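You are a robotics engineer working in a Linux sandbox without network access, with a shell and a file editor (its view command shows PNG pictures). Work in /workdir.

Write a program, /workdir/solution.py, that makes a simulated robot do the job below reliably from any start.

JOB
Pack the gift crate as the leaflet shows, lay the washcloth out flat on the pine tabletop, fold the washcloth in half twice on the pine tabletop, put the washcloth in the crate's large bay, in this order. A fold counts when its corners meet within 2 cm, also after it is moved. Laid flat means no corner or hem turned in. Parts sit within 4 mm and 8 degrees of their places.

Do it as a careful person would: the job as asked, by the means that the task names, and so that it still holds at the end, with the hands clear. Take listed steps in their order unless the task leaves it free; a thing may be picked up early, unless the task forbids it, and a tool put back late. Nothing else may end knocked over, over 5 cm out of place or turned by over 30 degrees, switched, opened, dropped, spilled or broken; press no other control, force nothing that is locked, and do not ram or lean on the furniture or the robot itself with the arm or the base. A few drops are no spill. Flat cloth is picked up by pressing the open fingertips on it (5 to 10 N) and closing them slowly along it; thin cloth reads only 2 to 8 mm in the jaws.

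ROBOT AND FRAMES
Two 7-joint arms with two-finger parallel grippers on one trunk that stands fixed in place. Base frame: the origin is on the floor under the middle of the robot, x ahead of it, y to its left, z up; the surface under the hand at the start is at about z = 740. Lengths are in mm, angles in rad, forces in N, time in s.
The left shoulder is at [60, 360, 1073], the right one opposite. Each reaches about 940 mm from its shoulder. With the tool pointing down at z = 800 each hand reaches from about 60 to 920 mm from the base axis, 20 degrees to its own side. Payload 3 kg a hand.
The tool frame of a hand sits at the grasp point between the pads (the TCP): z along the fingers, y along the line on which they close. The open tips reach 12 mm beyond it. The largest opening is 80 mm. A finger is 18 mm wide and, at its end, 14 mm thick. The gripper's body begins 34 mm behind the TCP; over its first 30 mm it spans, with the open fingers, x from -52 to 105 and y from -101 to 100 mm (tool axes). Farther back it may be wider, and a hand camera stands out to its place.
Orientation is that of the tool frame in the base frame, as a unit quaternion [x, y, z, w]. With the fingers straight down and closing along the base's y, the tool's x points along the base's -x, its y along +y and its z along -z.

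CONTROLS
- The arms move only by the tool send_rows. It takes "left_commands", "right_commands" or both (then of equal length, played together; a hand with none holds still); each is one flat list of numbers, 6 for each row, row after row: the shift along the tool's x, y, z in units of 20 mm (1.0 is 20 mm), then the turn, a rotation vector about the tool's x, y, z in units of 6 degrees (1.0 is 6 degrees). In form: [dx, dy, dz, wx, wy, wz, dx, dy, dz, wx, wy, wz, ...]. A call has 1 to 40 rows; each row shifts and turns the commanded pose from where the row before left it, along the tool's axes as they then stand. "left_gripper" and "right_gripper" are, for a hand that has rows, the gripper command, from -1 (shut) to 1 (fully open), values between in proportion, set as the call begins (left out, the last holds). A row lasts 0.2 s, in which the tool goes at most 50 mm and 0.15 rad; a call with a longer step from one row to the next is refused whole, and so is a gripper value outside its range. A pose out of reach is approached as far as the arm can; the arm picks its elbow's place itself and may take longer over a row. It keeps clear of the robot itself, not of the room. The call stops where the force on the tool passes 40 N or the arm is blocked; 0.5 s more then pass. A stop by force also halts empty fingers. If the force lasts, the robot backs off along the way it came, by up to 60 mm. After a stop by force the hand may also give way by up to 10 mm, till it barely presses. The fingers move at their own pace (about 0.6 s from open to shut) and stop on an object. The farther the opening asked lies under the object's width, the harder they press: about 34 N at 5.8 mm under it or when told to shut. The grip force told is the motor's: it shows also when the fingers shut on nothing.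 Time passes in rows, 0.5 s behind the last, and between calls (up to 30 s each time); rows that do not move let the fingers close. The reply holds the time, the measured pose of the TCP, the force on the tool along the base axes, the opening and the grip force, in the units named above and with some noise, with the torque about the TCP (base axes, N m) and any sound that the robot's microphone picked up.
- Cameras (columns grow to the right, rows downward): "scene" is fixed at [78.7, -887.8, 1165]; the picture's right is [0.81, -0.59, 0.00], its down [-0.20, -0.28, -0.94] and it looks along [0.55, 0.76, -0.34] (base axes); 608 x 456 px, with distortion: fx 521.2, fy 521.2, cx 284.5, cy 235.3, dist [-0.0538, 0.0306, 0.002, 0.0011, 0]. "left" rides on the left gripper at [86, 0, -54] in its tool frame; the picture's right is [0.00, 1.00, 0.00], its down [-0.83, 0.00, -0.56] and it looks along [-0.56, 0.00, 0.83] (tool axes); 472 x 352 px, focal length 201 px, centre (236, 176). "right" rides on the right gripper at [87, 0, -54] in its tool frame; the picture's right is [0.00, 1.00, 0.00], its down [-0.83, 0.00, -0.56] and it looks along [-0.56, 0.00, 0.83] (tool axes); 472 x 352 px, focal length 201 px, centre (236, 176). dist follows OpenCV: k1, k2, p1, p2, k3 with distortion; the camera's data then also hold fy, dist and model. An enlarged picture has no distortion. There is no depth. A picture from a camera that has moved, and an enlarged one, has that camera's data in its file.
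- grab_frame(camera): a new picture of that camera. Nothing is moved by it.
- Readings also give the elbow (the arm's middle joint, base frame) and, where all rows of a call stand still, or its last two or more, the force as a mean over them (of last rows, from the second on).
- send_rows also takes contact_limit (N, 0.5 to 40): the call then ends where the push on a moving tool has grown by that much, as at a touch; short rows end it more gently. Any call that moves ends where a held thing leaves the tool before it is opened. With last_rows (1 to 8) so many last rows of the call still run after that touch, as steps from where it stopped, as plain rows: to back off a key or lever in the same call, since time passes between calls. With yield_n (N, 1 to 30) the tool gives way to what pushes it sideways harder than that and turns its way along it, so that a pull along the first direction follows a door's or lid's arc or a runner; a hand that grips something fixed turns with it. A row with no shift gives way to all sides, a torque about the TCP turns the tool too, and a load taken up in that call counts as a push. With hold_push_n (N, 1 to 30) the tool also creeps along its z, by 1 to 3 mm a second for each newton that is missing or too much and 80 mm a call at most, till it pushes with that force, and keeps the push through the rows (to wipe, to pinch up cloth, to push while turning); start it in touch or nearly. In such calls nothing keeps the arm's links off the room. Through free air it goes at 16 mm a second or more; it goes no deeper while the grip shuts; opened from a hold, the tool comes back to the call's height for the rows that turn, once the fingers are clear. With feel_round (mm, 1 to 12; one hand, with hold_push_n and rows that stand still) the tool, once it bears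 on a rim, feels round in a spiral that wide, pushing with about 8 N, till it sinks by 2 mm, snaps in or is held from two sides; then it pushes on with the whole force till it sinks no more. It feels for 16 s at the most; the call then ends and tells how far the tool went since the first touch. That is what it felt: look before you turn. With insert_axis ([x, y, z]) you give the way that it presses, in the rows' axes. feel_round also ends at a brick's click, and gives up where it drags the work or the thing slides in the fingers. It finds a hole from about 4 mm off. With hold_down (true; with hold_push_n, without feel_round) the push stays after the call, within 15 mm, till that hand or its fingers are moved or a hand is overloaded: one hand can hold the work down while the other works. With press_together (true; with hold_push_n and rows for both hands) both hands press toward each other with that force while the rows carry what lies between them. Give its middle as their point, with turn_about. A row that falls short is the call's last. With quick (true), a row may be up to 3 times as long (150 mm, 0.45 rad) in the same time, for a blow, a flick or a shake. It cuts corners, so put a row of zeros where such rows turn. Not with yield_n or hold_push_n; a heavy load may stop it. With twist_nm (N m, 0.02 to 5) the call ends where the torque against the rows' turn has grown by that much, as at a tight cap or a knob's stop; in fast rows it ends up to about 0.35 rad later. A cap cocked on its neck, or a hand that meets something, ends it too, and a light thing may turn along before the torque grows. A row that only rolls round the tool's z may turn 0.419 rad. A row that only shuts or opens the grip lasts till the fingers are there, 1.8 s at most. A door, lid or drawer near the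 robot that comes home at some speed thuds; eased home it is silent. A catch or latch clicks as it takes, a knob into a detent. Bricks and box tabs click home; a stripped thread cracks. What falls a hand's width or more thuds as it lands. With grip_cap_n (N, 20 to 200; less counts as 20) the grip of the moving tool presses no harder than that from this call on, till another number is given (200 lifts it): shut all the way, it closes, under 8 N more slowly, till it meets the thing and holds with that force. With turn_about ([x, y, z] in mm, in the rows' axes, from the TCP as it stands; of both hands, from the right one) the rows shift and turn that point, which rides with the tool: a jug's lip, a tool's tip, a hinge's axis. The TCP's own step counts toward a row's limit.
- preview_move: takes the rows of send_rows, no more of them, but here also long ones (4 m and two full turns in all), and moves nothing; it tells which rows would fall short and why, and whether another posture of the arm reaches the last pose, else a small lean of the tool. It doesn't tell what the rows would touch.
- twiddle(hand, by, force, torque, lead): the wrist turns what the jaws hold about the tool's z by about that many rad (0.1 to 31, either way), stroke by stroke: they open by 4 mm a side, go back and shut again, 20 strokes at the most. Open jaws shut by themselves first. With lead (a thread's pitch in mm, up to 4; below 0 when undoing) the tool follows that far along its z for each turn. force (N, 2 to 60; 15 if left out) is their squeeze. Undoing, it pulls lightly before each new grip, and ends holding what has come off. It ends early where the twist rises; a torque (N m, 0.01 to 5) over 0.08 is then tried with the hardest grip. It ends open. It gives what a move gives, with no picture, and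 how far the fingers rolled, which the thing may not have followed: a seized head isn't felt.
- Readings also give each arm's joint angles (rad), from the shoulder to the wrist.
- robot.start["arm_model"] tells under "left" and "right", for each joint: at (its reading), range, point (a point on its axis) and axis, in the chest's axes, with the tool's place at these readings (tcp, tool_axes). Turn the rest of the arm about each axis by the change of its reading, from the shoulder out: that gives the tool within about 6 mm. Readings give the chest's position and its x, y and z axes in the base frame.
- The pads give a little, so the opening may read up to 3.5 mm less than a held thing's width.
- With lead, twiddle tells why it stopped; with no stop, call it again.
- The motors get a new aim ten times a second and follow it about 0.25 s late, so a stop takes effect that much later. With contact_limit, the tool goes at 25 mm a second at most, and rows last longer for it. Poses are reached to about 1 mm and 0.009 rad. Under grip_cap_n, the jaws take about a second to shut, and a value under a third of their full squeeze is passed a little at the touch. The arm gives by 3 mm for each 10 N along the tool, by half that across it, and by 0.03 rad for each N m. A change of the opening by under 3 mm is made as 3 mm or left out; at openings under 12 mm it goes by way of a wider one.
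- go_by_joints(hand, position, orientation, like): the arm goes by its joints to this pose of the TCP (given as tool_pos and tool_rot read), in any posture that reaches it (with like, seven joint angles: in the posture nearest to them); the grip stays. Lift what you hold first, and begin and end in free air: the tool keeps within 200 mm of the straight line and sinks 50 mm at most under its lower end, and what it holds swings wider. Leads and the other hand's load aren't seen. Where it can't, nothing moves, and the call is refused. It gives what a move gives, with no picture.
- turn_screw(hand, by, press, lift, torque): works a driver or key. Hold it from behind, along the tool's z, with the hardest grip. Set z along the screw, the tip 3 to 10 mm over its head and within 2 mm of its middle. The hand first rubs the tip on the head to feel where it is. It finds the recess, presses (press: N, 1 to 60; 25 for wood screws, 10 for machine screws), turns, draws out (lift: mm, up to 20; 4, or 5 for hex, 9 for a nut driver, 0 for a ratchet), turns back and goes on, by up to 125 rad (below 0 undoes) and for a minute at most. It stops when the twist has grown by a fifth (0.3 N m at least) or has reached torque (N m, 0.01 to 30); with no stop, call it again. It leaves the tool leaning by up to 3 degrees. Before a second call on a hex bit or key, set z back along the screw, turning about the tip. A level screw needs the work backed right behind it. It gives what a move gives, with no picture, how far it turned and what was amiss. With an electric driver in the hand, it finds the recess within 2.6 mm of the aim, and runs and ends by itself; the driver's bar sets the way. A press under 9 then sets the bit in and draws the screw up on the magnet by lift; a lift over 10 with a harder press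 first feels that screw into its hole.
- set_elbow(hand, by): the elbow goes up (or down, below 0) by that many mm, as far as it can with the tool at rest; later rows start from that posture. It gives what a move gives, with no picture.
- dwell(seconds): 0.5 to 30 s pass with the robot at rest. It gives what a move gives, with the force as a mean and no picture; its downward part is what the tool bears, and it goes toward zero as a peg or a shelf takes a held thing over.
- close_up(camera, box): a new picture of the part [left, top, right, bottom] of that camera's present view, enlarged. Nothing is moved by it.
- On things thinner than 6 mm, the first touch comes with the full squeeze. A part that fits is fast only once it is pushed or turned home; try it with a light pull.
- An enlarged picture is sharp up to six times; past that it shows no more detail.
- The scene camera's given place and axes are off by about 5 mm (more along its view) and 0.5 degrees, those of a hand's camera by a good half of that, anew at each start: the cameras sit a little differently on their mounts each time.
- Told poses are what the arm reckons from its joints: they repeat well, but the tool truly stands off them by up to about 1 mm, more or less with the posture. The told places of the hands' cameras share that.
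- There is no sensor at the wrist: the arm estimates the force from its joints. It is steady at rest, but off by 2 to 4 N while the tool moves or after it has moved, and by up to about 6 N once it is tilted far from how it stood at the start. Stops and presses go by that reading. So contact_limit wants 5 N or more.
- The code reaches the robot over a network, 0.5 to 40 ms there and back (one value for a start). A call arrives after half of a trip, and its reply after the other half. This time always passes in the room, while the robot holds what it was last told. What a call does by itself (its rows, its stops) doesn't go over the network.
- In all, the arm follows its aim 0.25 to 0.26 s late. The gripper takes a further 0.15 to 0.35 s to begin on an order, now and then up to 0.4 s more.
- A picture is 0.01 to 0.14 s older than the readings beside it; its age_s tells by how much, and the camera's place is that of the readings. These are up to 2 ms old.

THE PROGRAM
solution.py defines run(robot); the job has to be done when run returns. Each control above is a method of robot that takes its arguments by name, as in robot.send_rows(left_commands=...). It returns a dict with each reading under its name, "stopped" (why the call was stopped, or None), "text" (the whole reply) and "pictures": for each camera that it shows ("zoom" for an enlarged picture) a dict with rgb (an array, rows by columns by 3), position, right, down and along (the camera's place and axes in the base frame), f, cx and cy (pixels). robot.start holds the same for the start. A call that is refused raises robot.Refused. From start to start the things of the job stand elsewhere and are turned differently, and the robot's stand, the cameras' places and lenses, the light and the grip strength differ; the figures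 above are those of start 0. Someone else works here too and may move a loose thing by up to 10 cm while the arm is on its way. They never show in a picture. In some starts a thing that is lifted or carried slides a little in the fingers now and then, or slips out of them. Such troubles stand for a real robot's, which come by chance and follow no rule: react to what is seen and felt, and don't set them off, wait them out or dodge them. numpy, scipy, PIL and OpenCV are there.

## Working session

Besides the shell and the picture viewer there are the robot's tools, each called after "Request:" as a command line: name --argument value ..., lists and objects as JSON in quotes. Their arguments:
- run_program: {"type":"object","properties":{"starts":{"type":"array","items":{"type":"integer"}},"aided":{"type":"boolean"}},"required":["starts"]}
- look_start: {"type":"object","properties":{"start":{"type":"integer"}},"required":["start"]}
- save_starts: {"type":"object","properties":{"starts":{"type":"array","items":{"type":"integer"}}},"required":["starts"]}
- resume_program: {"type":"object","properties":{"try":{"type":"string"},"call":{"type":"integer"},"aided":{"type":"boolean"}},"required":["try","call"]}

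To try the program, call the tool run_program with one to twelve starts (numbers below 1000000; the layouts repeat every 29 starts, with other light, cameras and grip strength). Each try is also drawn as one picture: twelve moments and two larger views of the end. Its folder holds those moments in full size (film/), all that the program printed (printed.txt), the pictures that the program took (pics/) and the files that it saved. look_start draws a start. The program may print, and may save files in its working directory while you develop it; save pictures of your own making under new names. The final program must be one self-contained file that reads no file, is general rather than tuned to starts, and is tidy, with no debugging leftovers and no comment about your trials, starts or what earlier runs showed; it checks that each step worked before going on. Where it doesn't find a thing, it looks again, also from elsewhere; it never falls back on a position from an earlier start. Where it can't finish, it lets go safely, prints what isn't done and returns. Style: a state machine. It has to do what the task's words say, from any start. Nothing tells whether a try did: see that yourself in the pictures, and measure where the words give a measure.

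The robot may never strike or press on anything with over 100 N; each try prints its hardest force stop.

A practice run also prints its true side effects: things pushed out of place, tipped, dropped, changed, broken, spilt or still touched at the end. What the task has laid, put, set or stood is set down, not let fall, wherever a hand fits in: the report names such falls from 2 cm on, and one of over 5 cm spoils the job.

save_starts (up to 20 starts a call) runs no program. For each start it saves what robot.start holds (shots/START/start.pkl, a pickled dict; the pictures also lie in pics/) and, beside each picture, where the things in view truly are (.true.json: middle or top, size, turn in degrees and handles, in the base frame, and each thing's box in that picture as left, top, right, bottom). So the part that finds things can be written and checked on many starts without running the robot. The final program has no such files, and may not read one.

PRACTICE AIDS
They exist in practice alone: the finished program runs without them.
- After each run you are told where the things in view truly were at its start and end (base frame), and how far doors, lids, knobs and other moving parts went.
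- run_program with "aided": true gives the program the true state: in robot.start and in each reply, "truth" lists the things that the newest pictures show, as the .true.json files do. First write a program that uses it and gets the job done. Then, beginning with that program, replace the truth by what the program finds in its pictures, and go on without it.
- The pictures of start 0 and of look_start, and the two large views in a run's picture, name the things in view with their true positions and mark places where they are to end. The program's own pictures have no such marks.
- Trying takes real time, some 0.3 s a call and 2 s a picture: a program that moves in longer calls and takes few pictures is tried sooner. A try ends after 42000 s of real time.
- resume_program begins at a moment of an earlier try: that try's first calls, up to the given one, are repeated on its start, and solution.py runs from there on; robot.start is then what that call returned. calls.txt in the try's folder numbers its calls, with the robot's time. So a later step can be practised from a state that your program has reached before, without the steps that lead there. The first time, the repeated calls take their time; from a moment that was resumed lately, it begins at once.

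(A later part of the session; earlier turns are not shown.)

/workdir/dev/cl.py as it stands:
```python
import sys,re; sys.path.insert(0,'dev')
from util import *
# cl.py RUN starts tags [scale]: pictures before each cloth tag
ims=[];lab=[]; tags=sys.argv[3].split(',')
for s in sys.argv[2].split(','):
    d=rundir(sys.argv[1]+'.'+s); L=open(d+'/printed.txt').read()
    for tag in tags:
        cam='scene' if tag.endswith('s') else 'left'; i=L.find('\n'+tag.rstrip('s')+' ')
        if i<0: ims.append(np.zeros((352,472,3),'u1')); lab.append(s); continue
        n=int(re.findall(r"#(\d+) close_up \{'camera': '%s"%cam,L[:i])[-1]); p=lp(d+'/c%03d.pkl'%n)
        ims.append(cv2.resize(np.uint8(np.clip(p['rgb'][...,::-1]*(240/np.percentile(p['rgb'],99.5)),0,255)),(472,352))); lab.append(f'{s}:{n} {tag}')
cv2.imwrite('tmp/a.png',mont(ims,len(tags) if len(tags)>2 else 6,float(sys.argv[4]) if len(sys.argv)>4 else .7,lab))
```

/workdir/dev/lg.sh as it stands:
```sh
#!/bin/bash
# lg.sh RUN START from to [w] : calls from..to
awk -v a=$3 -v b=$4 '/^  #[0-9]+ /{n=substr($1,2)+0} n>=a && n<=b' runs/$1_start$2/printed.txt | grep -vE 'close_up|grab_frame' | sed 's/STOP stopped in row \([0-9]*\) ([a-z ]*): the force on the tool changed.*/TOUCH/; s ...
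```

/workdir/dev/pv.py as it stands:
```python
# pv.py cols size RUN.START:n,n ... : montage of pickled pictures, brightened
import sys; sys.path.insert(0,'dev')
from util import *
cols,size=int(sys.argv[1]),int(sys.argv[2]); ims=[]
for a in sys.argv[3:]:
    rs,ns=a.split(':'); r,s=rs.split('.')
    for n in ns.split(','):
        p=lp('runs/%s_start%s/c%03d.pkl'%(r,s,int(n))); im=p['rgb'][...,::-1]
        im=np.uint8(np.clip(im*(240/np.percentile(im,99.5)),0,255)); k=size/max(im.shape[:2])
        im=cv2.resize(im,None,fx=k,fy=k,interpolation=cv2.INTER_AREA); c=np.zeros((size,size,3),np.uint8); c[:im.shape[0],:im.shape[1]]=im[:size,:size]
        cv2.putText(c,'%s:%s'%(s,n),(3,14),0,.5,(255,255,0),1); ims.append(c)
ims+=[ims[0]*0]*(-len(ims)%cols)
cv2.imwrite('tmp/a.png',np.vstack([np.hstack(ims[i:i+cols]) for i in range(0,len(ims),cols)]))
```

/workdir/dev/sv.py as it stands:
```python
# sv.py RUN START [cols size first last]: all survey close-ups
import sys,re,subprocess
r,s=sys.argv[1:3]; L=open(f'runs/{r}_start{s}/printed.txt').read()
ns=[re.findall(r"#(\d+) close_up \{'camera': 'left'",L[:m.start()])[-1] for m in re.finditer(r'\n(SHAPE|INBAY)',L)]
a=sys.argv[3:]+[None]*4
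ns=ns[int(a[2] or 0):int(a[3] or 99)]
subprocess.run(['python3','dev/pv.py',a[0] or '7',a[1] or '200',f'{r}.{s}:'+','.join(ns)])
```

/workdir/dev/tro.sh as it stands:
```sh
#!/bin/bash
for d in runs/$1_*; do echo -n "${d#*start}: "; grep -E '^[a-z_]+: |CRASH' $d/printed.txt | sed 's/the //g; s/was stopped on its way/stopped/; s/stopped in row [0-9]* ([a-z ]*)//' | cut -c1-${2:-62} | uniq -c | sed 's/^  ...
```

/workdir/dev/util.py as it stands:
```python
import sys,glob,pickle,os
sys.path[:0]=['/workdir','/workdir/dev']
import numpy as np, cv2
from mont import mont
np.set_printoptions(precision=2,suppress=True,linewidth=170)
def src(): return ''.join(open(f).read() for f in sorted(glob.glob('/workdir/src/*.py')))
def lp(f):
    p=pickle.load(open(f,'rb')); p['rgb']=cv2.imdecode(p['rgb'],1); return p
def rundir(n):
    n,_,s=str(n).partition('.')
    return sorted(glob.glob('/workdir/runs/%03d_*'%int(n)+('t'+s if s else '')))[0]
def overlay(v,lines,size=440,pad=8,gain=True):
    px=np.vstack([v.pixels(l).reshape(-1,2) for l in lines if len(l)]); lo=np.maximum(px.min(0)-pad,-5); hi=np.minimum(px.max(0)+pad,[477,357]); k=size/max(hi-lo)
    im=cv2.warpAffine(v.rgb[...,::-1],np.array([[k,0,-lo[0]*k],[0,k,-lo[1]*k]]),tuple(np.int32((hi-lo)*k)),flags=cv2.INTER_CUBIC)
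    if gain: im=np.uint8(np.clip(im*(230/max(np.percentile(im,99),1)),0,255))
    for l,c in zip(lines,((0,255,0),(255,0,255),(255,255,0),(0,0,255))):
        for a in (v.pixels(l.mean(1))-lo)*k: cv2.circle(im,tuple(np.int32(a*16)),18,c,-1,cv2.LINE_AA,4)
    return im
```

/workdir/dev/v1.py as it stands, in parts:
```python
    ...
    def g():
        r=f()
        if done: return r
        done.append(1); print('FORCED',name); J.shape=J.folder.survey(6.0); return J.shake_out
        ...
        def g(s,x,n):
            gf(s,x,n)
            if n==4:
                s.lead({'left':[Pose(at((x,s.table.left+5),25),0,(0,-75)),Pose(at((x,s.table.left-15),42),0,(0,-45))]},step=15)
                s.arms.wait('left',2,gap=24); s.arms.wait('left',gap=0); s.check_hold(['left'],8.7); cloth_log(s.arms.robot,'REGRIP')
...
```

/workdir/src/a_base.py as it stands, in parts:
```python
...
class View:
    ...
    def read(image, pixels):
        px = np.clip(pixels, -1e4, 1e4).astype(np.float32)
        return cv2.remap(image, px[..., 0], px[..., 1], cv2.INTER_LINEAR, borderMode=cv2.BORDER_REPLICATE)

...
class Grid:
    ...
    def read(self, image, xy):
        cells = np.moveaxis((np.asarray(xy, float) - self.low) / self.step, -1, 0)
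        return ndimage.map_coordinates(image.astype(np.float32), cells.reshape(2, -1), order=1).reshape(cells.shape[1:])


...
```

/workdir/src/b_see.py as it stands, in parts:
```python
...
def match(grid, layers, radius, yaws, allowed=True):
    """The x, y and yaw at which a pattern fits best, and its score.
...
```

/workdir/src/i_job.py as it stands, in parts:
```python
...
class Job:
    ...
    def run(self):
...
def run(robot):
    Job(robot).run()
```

```bash
cd /workdir; for s in 112 131 73 117; do grep -B3 -m1 '^FOLD1' runs/022_start$s/printed.txt | grep SHAPE; done; grep -E '^INBAY' runs/022_start117/printed.txt; grep -B1 'shake_out: the left' runs/022_*/printed.txt | grep HOLD | sed 's/runs.022_start//; s/.printed.txt-HOLD//' | tr '\n' ' '; python3 dev/cl.py 022 112,131,73,117 FOLD1,FOLD1s .55; cp tmp/a.png tmp/b.png; python3 dev/cl.py 022 117,58 FOLD2,FOLD2s,BAY,BAYs .7; python3 -c "
import cv2,numpy as np
a,b=cv2.imread('tmp/a.png'),cv2.imread('tmp/b.png'); w=max(a.shape[1],b.shape[1]); p=lambda i:np.pad(i,((0,0),(0,w-i.shape[1]),(0,0))); cv2.imwrite('tmp/a.png',np.vstack([p(b),p(a)]))"; dev/lg.sh 022 112 60 90 150 | grep -v SHAPE | tail -32
```

```text
SHAPE 0.49 [145. 295. 151. 298.] [ 5. 14.  0.  6.]
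SHAPE 0.47 [126. 290. 159. 298.] [6. 3. 4. 8.]
SHAPE 0.48 [134. 294. 155. 298.] [ 4. 16.  5.  6.]
SHAPE 0.51 [147. 297. 155. 298.] [8. 4. 3. 5.]
INBAY 0.24 [157. 155. 124. 151.] [ 9. 10.  7.  2.] True
112 [46.8] 117 [0.0] 125 [0.0] 125 [0.0] 125 [0.0] 125 [0.0] 125 [0.0] 125 [0.0] 125 [0.0] 126 [1.0] 126 [0.0] 126 [0.0] 126 [0.0] 126 [0.0] 128 [0.0] 131 [0.0] 131 [0.0] 58 [0.0] 58 [0.0] 58 [0.0] 58 [0.0] 58 [0.0] 58 [0.0] 58 [0.0]  #65 t117.9 L[9] [765.1,372.2,756.3] y-0.3 l[-0.3,0.2] F[-2.8,2.7,3.3] g80.1 hold_push_n=5
 cloth [[505,519,743],[507,233,743],[801,230,743],[800,526,743]] 1.0 751.0 
 #66 t120.2 L[9] [700.9,369.0,1057.0] y-0.1 l[-13.6,-0.1] F[-0.7,2.0,-0.3] g80.1 
 cloth [[506,519,743],[508,233,743],[802,230,743],[801,526,743]] 1.0 751.0 
FLAT 1.0 11.0
 #70 t122.6 L[6] [637.3,375.2,840.8] y0.2 l[-0.0,0.1] F[-0.9,1.2,1.7] g80.1 
 #71 t123.9 L[4] [636.4,375.8,759.5] y0.2 l[-0.2,0.1] F[0.0,1.1,0.7] g80.1 
 #72 t125.2 L[4] [636.8,375.7,756.5] y0.2 l[-0.1,0.1] F[-1.0,1.9,2.9] g80.1 hold_push_n=5
 #73 t127.5 L[9] [513.2,374.4,756.1] y-0.5 l[0.2,-0.1] F[2.6,-0.2,6.9] g80.1 hold_push_n=5
 cloth [[479,516,643],[468,235,642],[685,229,743],[688,519,743]] 0.75 748.0 
 #74 t130.2 L[10] [704.2,371.8,1056.4] y0.0 l[-14.4,0.0] F[-1.3,1.2,0.5] g80.1 
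 cloth [[491,522,631],[485,230,633],[680,228,743],[682,521,743]] 0.66 748.0 
 #77 t136.4 L[20] [530.1,482.6,839.7] y-89.6 l[0.1,-0.2] F[-0.7,3.0,0.4] g46.0 R[20] [531.8,259.3,839.3] y90.0 l[0.0,0.2] F[0.8,-0.9,-0.1] g46.0 
 #78 t138.5 L[4] [531.2,485.7,760.0] y-90.1 l[-0.1,0.2] F[-0.9,1.4,-0.3] g46.0 R[4] [531.5,259.3,759.8] y90.0 l[0.0,0.2] F[0.4,-0.6,0.5] g46.0 
 #79 t139.8 L[4] [531.3,485.7,755.8] y-90.2 l[0.1,0.2] F[-1.6,2.2,4.1] g46.0 R[4] [532.1,259.7,756.6] y90.0 l[0.1,0.2] F[-0.6,-1.6,4.9] g46.0 hold_pus
 cloth [[493,522,631],[485,230,632],[680,228,743],[682,521,743]] 0.66 748.0 
 #80 t141.9 L[1] [531.3,485.8,756.0] y-89.7 l[0.2,0.3] F[0.0,2.1,6.8] g4.2 R[1] [532.5,259.8,756.7] y89.9 l[0.4,0.2] F[0.4,-0.3,6.2] g4.4 hold_push_n=
 cloth [[481,521,655],[483,227,656],[660,228,743],[661,524,743]] 0.62 760.0 
HOLD [4.2, 4.4]
 #81 t145.7 L[14] [453.4,477.9,901.8] y-90.3 l[-0.2,0.2] F[-2.4,1.1,0.3] g4.2 R[14] [453.0,251.5,900.8] y90.2 l[-0.2,-0.2] F[0.1,-1.4,0.0] g4.4 
 cloth [[442,512,758],[428,221,759],[447,219,758],[461,512,757]] 0.11 906.0 
 #82 t149.4 L[16] [647.3,476.9,773.3] y-89.8 l[-0.1,-0.2] F[-2.1,0.5,0.6] g4.2 R[16] [647.3,252.5,773.9] y89.9 l[29.8,4.9] F[-1.2,-0.6,0.9] g4.4 
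 cloth [[525,507,749],[540,214,751],[545,214,744],[527,508,743]] 0.45 778.0 
 #83 t150.7 L[2] [647.3,476.8,773.2] y-89.8 l[-0.1,-0.2] F[-2.3,0.7,0.7] g40.3 R[2] [648.4,252.1,775.1] y90.0 l[29.8,4.8] F[0.3,-1.6,3.2] g39.8 
 cloth [[525,507,749],[533,217,750],[538,217,744],[527,508,743]] 0.48 781.0 
 #84 t152.9 L[8] [692.5,476.5,900.2] y-89.8 l[-0.1,-0.2] F[-1.5,1.2,0.5] g40.3 R[8] [694.0,251.2,899.5] y90.0 l[44.3,18.4] F[0.3,-0.5,2.1] g40.3 
 cloth [[520,496,749],[582,209,750],[587,210,744],[522,497,743]] 0.5 782.0 
 #85 t157.6 R[19] [422.7,-560.7,1039.7] y20.1 l[0.1,0.2] F[0.6,0.3,1.0] g40.3 
 #86 t161.9 L[15] [702.7,369.8,1060.0] y-0.1 l[-14.0,-0.1] F[-1.6,1.7,-0.3] g80.1 
FOLD1 [-5,-1,6] [-2,-1,6] top 42.0
fold_once: it did not work to fold it once
 #90 t163.7 L[2] [702.6,369.8,1060.0] y-0.1 l[-14.0,-0.1] F[-1.7,1.6,-0.3] g60.1 R[2] [422.5,-561.1,1039.6] y20.1 l[0.1,0.0] F[0.8,-1.9,-0.6] g60.3 
```

View /workdir/tmp/a.png

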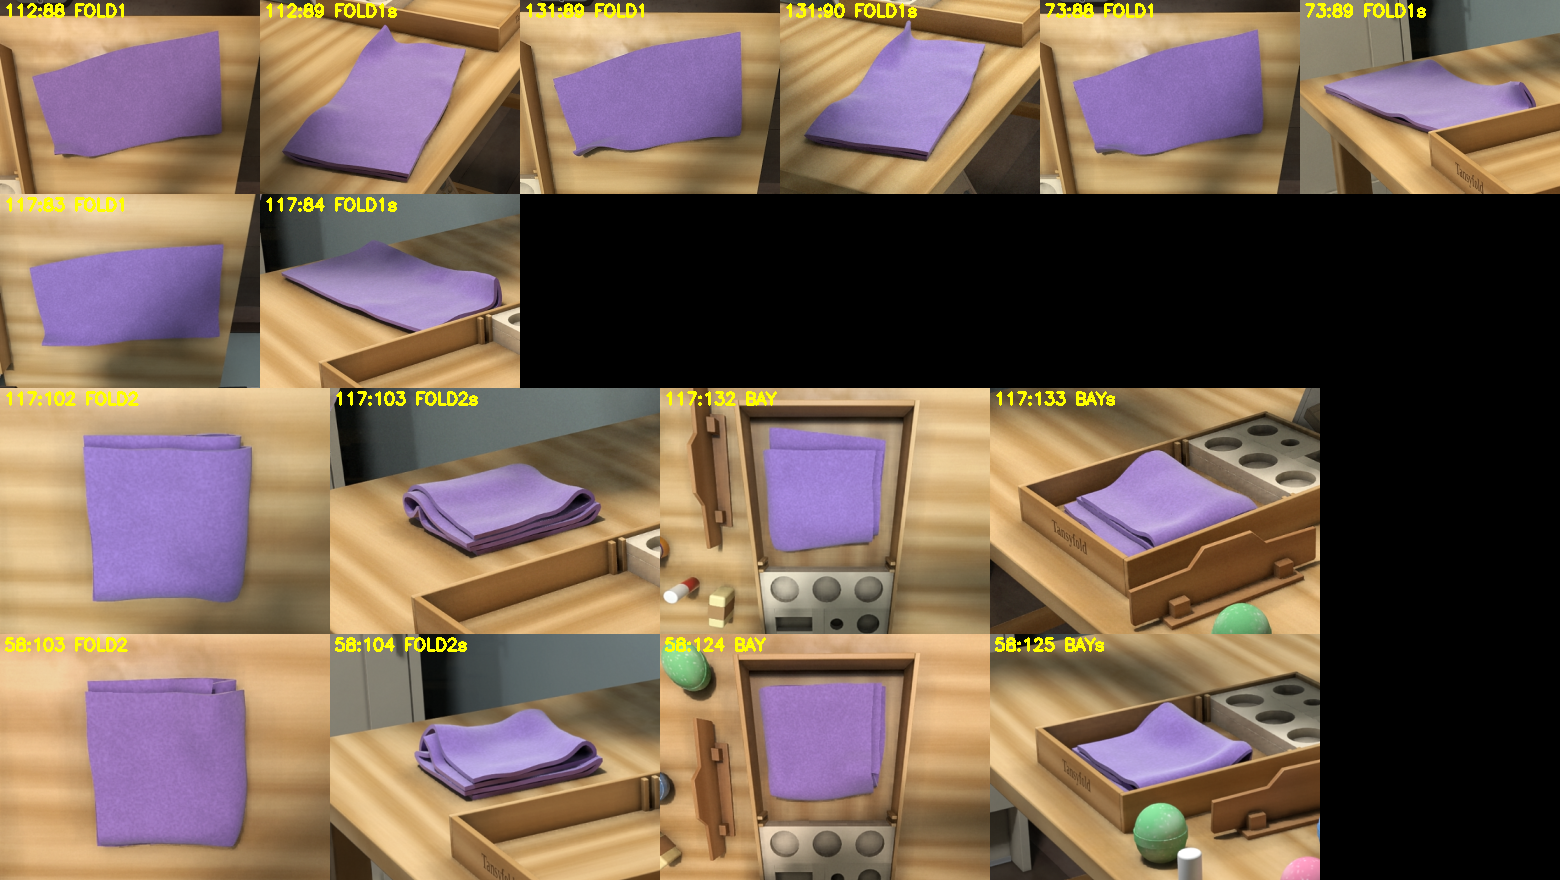

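```bash
cd /workdir; cat dev/i5.py; for s in 125 122 118; do echo == $s; awk '/^TWIST/{p=1} /^BAY/{exit} p' runs/022_start$s/printed.txt | grep -vE 'close_up|grab_frame|crate ' | sed 's/  */ /g' | cut -c1-110; done
```

```text
# corner offsets call by call from FOLD1 on
import glob,re,sys,numpy as np,ast
I=lambda a:','.join('%d'%v for v in a)
for s in sys.argv[2].split(','):
    d='runs/%s_start%s'%(sys.argv[1],s); c=O=None; o=[]; last=None
    for l in open(d+'/printed.txt'):
        m=re.match(r'  #(\d+) t\S+ L\[(\d+)\].*? g(\S+)',l)
        if m: call='%s[%s]g%.0f'%(m[1],m[2],float(m[3]))
        if l.startswith('        cloth'):
            c=np.array(ast.literal_eval(l.split()[1]))
            if O is not None:
                k=c[O]; t=(I(k[1]-k[0]),I(k[2]-k[3]),I(k[3]-k[0]))
                if last is None or abs(k-last).max()>2: o.append('%s R%s L%s B%s'%(call,*t)); last=k
        if l.startswith('FOLD1'): q=np.argsort(c[:,1]); O=sorted(q[:2],key=lambda i:c[i,2])+sorted(q[2:],key=lambda i:-c[i,2])
    print(s,' | '.join(o))
== 125
TWIST [[2,4,7],[-5,12,10],[11,13,16]] max 17 top 27.0
 #118 t231.5 L[16] [525.2,498.7,747.8] y-0.3 l[-0.4,-89.9] F[3.9,-2.1,0.7] g80.0 
 #119 t232.7 L[3] [526.0,489.2,748.2] y0.2 l[0.4,-89.8] F[3.3,-2.2,0.6] g80.0 contact_limit=9
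 #120 t234.2 L[1] [526.1,489.0,748.3] y0.2 l[0.4,-89.7] F[3.3,-2.6,0.8] g10.2 grip_cap_n=200
 cloth [[467,501,751],[474,493,744],[472,490,738],[484,502,759]] 0.27 766.0 
HOLD [10.2]
 #121 t241.9 L[36] [576.5,-139.6,935.5] y0.0 l[0.2,-45.0] F[1.0,-0.7,0.4] g10.2 
 cloth [[518,-129,943],[525,-131,934],[524,-128,928],[535,-137,952]] 0.14 954.0 
 #122 t245.9 L[17] [576.5,16.6,797.4] y0.0 l[0.1,-44.8] F[3.2,-2.1,1.6] g10.2 
 cloth [[518,27,805],[525,27,793],[524,30,787],[535,20,814]] 0.25 815.0 
 #123 t247.1 L[1] [576.6,16.6,797.2] y0.0 l[0.1,-45.0] F[3.3,-1.8,1.6] g30.2 
 cloth [[519,31,794],[526,32,785],[525,34,778],[535,26,804]] 0.25 807.0 
 #124 t250.0 L[12] [576.1,51.2,926.9] y-0.1 l[-14.0,0.4] F[1.2,-0.4,-0.7] g30.2 
 cloth [[517,41,762],[524,41,756],[523,42,750],[534,40,767]] 0.28 777.0 
 #125 t251.5 L[5] [661.6,-25.2,1000.6] y0.0 l[-14.0,0.2] F[1.5,0.5,0.0] g80.0 
INBAY 0.25 [144. 146. 150. 148.] [6. 6. 4. 2.] True
== 122
TWIST [[-1,3,9],[6,11,9],[9,6,21]] max 13 top 35.0
 #224 t460.5 L[16] [516.8,445.7,748.0] y-0.2 l[-0.4,-90.0] F[-5.7,0.5,2.1] g79.8 TXT stops so far: 1,the harde
 #225 t461.4 L[2] [518.1,436.8,747.8] y0.2 l[0.3,-90.0] F[-5.3,-0.2,2.0] g79.8 contact_limit=9 TXT stops so fa
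 #226 t463.4 L[1] [518.1,436.8,748.3] y0.2 l[0.3,-89.8] F[-5.3,-0.4,2.7] g10.5 grip_cap_n=200 TXT stops so far
 cloth [[467,445,767],[461,449,750],[453,441,750],[454,439,738]] 0.26 773.0 
HOLD [10.5]
 #227 t471.1 L[36] [527.6,-190.1,936.3] y-0.2 l[-0.2,-45.0] F[-3.9,-0.0,-0.4] g10.2 TXT stops so far: 1,the ha
 cloth [[478,-197,956],[473,-178,948],[465,-183,942],[468,-169,928]] 0.14 956.0 
 #228 t475.1 L[17] [527.5,-34.4,797.5] y0.2 l[0.2,-45.2] F[-3.8,0.3,1.6] g10.2 TXT stops so far: 1,the hardest
 cloth [[478,-39,817],[475,-15,798],[465,-18,791],[472,-11,775]] 0.24 817.0 
 #229 t476.2 L[1] [527.5,-34.2,797.3] y0.2 l[0.2,-45.2] F[-3.9,0.5,1.0] g30.2 TXT stops so far: 1,the hardest 
 cloth [[473,-26,791],[475,-12,784],[465,-14,776],[472,-8,763]] 0.24 806.0 
 #230 t479.1 L[12] [527.7,1.4,927.3] y0.0 l[-13.8,0.1] F[-1.2,-0.4,0.8] g30.2 TXT stops so far: 1,the hardest 
 cloth [[474,-17,769],[472,-6,762],[466,-8,759],[466,-9,749]] 0.26 787.0 
 #231 t480.6 L[5] [613.0,-75.7,1000.2] y-0.0 l[-13.9,0.0] F[-0.8,0.1,-0.2] g79.8 TXT stops so far: 1,the harde
INBAY 0.24 [145. 151. 137. 148.] [4. 7. 5. 4.] True
== 118
TWIST [[4,4,7],[14,8,12],[12,5,20]] max 16 top 32.0
 #112 t225.4 L[16] [518.3,498.8,748.6] y0.0 l[-0.1,-90.2] F[1.3,0.2,-0.2] g80.0 
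 #113 t226.5 L[3] [517.5,488.0,748.2] y0.0 l[-0.1,-90.2] F[2.1,-0.6,-1.2] g80.0 contact_limit=9
 #114 t228.0 L[1] [517.5,488.1,748.3] y-0.0 l[-0.1,-90.2] F[2.1,-0.6,-1.1] g9.8 grip_cap_n=200
 cloth [[472,498,755],[462,494,747],[459,492,742],[473,495,765]] 0.26 772.0 
HOLD [9.8]
 #115 t229.7 L[6] [516.9,456.6,782.9] y0.4 l[0.4,-45.4] F[1.0,-0.1,0.3] g9.6 
 cloth [[472,460,794],[462,463,783],[459,466,778],[475,450,801]] 0.24 801.0 
 #116 t231.0 L[2] [517.5,456.9,782.8] y-0.1 l[0.2,-44.9] F[0.6,-0.7,-0.3] g23.6 
 cloth [[472,466,788],[462,468,779],[459,469,772],[472,457,793]] 0.24 795.0 
 #117 t232.3 L[1] [517.5,457.0,782.8] y-0.1 l[0.2,-45.0] F[0.6,-0.7,-0.2] g9.8 
 cloth [[473,460,794],[462,463,785],[459,465,777],[477,449,803]] 0.24 803.0 
HOLD [9.8]
REGRIP [[3,-2,8],[14,-5,17],[18,-16,26]] max 24 top 63.0
 #119 t240.5 L[38] [578.3,-138.4,934.2] y-0.0 l[0.2,-44.9] F[0.4,-0.2,0.8] g9.6 
 cloth [[533,-136,947],[522,-134,938],[519,-131,928],[535,-146,953]] 0.14 953.0 
 #120 t244.4 L[17] [578.1,18.5,796.8] y-0.1 l[0.2,-45.0] F[0.4,-1.6,0.7] g9.6 
 cloth [[533,21,808],[522,24,798],[521,30,789],[536,11,816]] 0.24 816.0 
 ~ divider rest [647, -169, 749] y-89 t0
 #121 t245.5 L[1] [579.0,18.9,796.8] y-0.1 l[0.2,-45.0] F[0.8,-1.2,0.2] g29.5 
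 cloth [[532,28,790],[525,36,784],[523,37,776],[531,21,797]] 0.25 805.0 
 #122 t248.6 L[12] [579.3,53.3,927.3] y0.1 l[-14.0,0.1] F[-1.4,-0.9,-0.2] g29.5 
 cloth [[531,37,761],[523,44,757],[522,44,751],[531,33,767]] 0.26 783.0 
 #123 t250.1 L[5] [662.7,-23.0,999.2] y0.1 l[-13.9,0.2] F[-1.1,-0.5,0.2] g79.5 
INBAY 0.25 [146. 151. 142. 156.] [14. 6. 1. 3.] True
```

```bash
cd /workdir; cat > dev/sh.py <<'E'
# surveys after single-hand hangs, with the gap held
import sys,re,subprocess
r=sys.argv[1]; args=[]
for s in sys.argv[2].split(','):
    L=open(f'runs/{r}_start{s}/printed.txt').read().split('\n'); g=None; ns=[]; info=[]
    for i,l in enumerate(L):
        m=re.match(r'  #\d+ t\S+ L\[(\d+)\] \[[-\d.]+,[-\d.]+,(7[89]\d)[^R]* g(\d+\.\d) ?( TXT.*)?$',l.rstrip())
        if m and int(m[1])>3 and 1<float(m[3])<27 and 'l[0.0,-2' not in l and 'L[2]' in ' '.join(L[i+1:i+4]) and 'g8' in ' '.join(L[i+1:i+4]).replace('g79','g8'): g=m[3]
        m=re.match(r"  #(\d+) close_up \{'camera': 'left'",l)
        if m: n=m[1]
        if l.startswith('SHAPE') and g: ns.append(n); info.append(f'{n}:g{g} a{l.split()[1]}'); g=None
    print(s,info)
    if ns: args.append(f'{r}.{s}:'+','.join(ns))
subprocess.run(['python3','dev/pv.py','8','190']+args)
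E
sed -i 's/c=np.zeros((size,size,3),np.uint8); c\[:im.shape\[0\],:im.shape\[1\]\]=im\[:size,:size\]/im=im[:size*3\/\/4]; c=np.zeros((size*3\/\/4,size,3),np.uint8); c[:im.shape[0],:im.shape[1]]=im[:size,:size]/' dev/pv.py; python3 dev/sh.py 022 124,122,73,112,121,126,128,117,131
```

```text
124 ['99:g4.5 a0.39', '144:g6.1 a0.41', '156:g4.3 a0.69', '192:g7.5 a0.28', '204:g7.2 a0.50', '215:g6.5 a0.54', '226:g2.7 a0.58']
122 ['86:g4.5 a0.36', '260:g2.5 a0.48']
73 ['106:g7.6 a0.30', '118:g6.0 a0.49', '129:g4.2 a0.57', '220:g4.4 a0.53']
112 ['106:g7.3 a0.29', '127:g7.5 a0.37', '139:g3.9 a0.57', '189:g6.8 a0.25', '200:g7.3 a0.50', '211:g4.2 a0.45']
121 ['100:g7.3 a0.36']
126 ['190:g9.6 a0.29', '212:g4.9 a0.39']
128 ['149:g4.2 a0.49', '193:g4.2 a0.42']
117 ['160:g2.8 a0.35', '204:g2.8 a0.46']
131 ['108:g7.2 a0.38', '119:g8.5 a0.42', '129:g4.0 a0.40', '176:g3.0 a0.40', '206:g4.8 a0.49', '249:g6.4 a0.53', '260:g7.5 a0.47']
```

View /workdir/tmp/a.png

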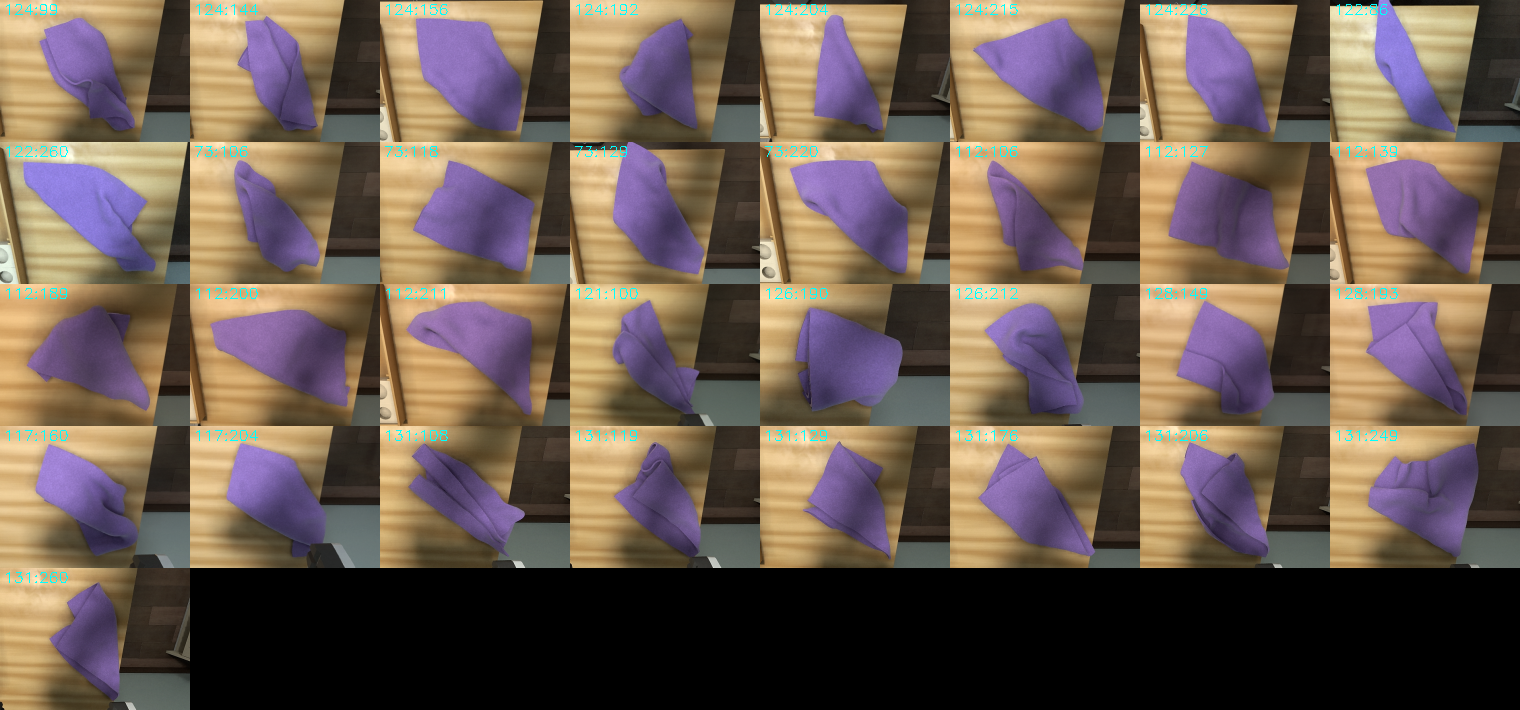

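```bash
cd /workdir; for s in 112 122; do grep -m1 -B4 'passed its limit' runs/022_start$s/printed.txt | sed 's/  */ /g' | cut -c1-250; done; grep -B3 'HOLD \[46' runs/022_start112/printed.txt | cut -c1-140;  grep -m1 -B4 'HOLD \[0' runs/022_start125/printed.txt | cut -c1-140; grep -m1 -B7 "corner is not" runs/022_start117/printed.txt | cut -c1-140; python3 - <<'E'
import subprocess,cv2,numpy as np
ims=[]
for s,a in (('124',4),('73',7),('112',8)):
    subprocess.run(['python3','dev/sv.py','022',s,'10','156',str(a),str(a+20)]); ims.append(cv2.imread('tmp/a.png'))
cv2.imwrite('tmp/a.png',np.vstack(ims))
E
```

```text
SHAPE 0.29 [111. 161. 175. 365.] [27. 16. 8. 29.]
 #107 t194.7 L[7] [619.1,361.4,840.0] y20.1 l[0.1,-0.1] F[-1.0,1.7,1.3] g60.1 
 #108 t196.1 L[4] [619.2,362.2,757.3] y20.1 l[0.0,0.0] F[-2.2,1.9,-0.5] g60.1 
 #109 t197.4 L[4] [619.0,362.4,752.1] y20.0 l[0.0,0.0] F[-3.4,1.7,2.0] g60.1 hold_push_n=5
 #110 t198.4 L[1] [619.5,363.0,752.3] y20.3 l[-0.2,0.2] F[-1.5,2.1,-0.4] g46.8 hold_push_n=5 grip_cap_n=200 STOP stopped in row 1 (left hand): the force on the tool passed its limit at 40 N (the readings are from after the stop); the commanded pose i
HOLD [3.2]
 #55 t98.1 L[14] [596.5,279.3,920.8] y-166.9 l[-0.0,-21.1] F[-2.2,0.3,-0.3] g0.0 R[14] [451.8,115.5,917.8] y76.2 l[0.0,0.2] F[-0.3,1.5,-1.9] g3.0 STOP stopped in row 7 (left hand): the held thing left the tool; the commanded pose is now the measured 
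 cloth [[594,300,744],[477,243,743],[438,96,898],[636,158,743]] 0.34 920.0 
spread: a move with the washcloth fell short: stopped in row 7 (left hand): the held thing left the tool; the commanded pose is now the measured one
 #56 t100.9 R[16] [499.1,219.5,910.9] y76.0 l[0.2,0.1] F[-1.6,0.6,0.1] g3.0 STOP stopped in row 12 (right hand): the force on the tool passed its limit at 40 N (the readings are from after the stop); the commanded pose is now the measured one TXT sto
  #109 t197.4 L[4] [619.0,362.4,752.1] y20.0 l[0.0,0.0] F[-3.4,1.7,2.0] g60.1 hold_push_n=5
  #110 t198.4 L[1] [619.5,363.0,752.3] y20.3 l[-0.2,0.2] F[-1.5,2.1,-0.4] g46.8 hold_push_n=5 grip_cap_n=200 STOP stopped in row 1 (left han
        cloth [[821,558,762],[681,456,744],[700,446,743],[804,557,750]] 0.29 794.0 
HOLD [46.8]
  #132 t258.4 L[14] [591.6,-44.9,840.3] y-90.0 l[-0.2,0.0] F[0.0,1.0,1.1] g60.0 
  #133 t259.5 L[3] [590.4,-45.8,790.1] y-89.8 l[-0.2,-0.1] F[2.1,0.9,0.8] g60.0 
  #134 t260.9 L[4] [591.1,-45.5,785.2] y-89.8 l[-0.2,-0.1] F[1.4,0.3,1.2] g60.0 hold_push_n=5
  #135 t262.0 L[1] [591.1,-45.5,785.2] y-89.8 l[-0.2,-0.1] F[1.1,0.2,1.3] g0.0 hold_push_n=5 grip_cap_n=200
HOLD [0.0]
        cloth [[455,99,755],[459,100,749],[466,101,743],[464,100,760]] 0.25 780.0 
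  #106 t206.2 L[4] [530.4,172.9,777.0] y0.5 l[0.1,0.2] F[-1.2,-1.5,5.4] g49.6 hold_push_n=5
  #107 t209.1 L[12] [530.0,328.5,770.5] y-90.3 l[-0.2,-0.2] F[0.3,0.0,3.9] g49.6 hold_push_n=5
        cloth [[411,351,755],[399,339,749],[401,333,743],[418,345,761]] 0.26 779.0 
  #108 t213.0 L[17] [526.1,405.0,930.3] y0.3 l[-14.1,-0.4] F[0.7,-0.3,0.4] g79.4 
        cloth [[410,351,755],[398,338,749],[401,333,743],[416,345,760]] 0.26 779.0 
  #109 close_up {'camera': 'left', 'box': [119, 0, 354, 192]}
stow: the washcloth's corner is not where it should be
```

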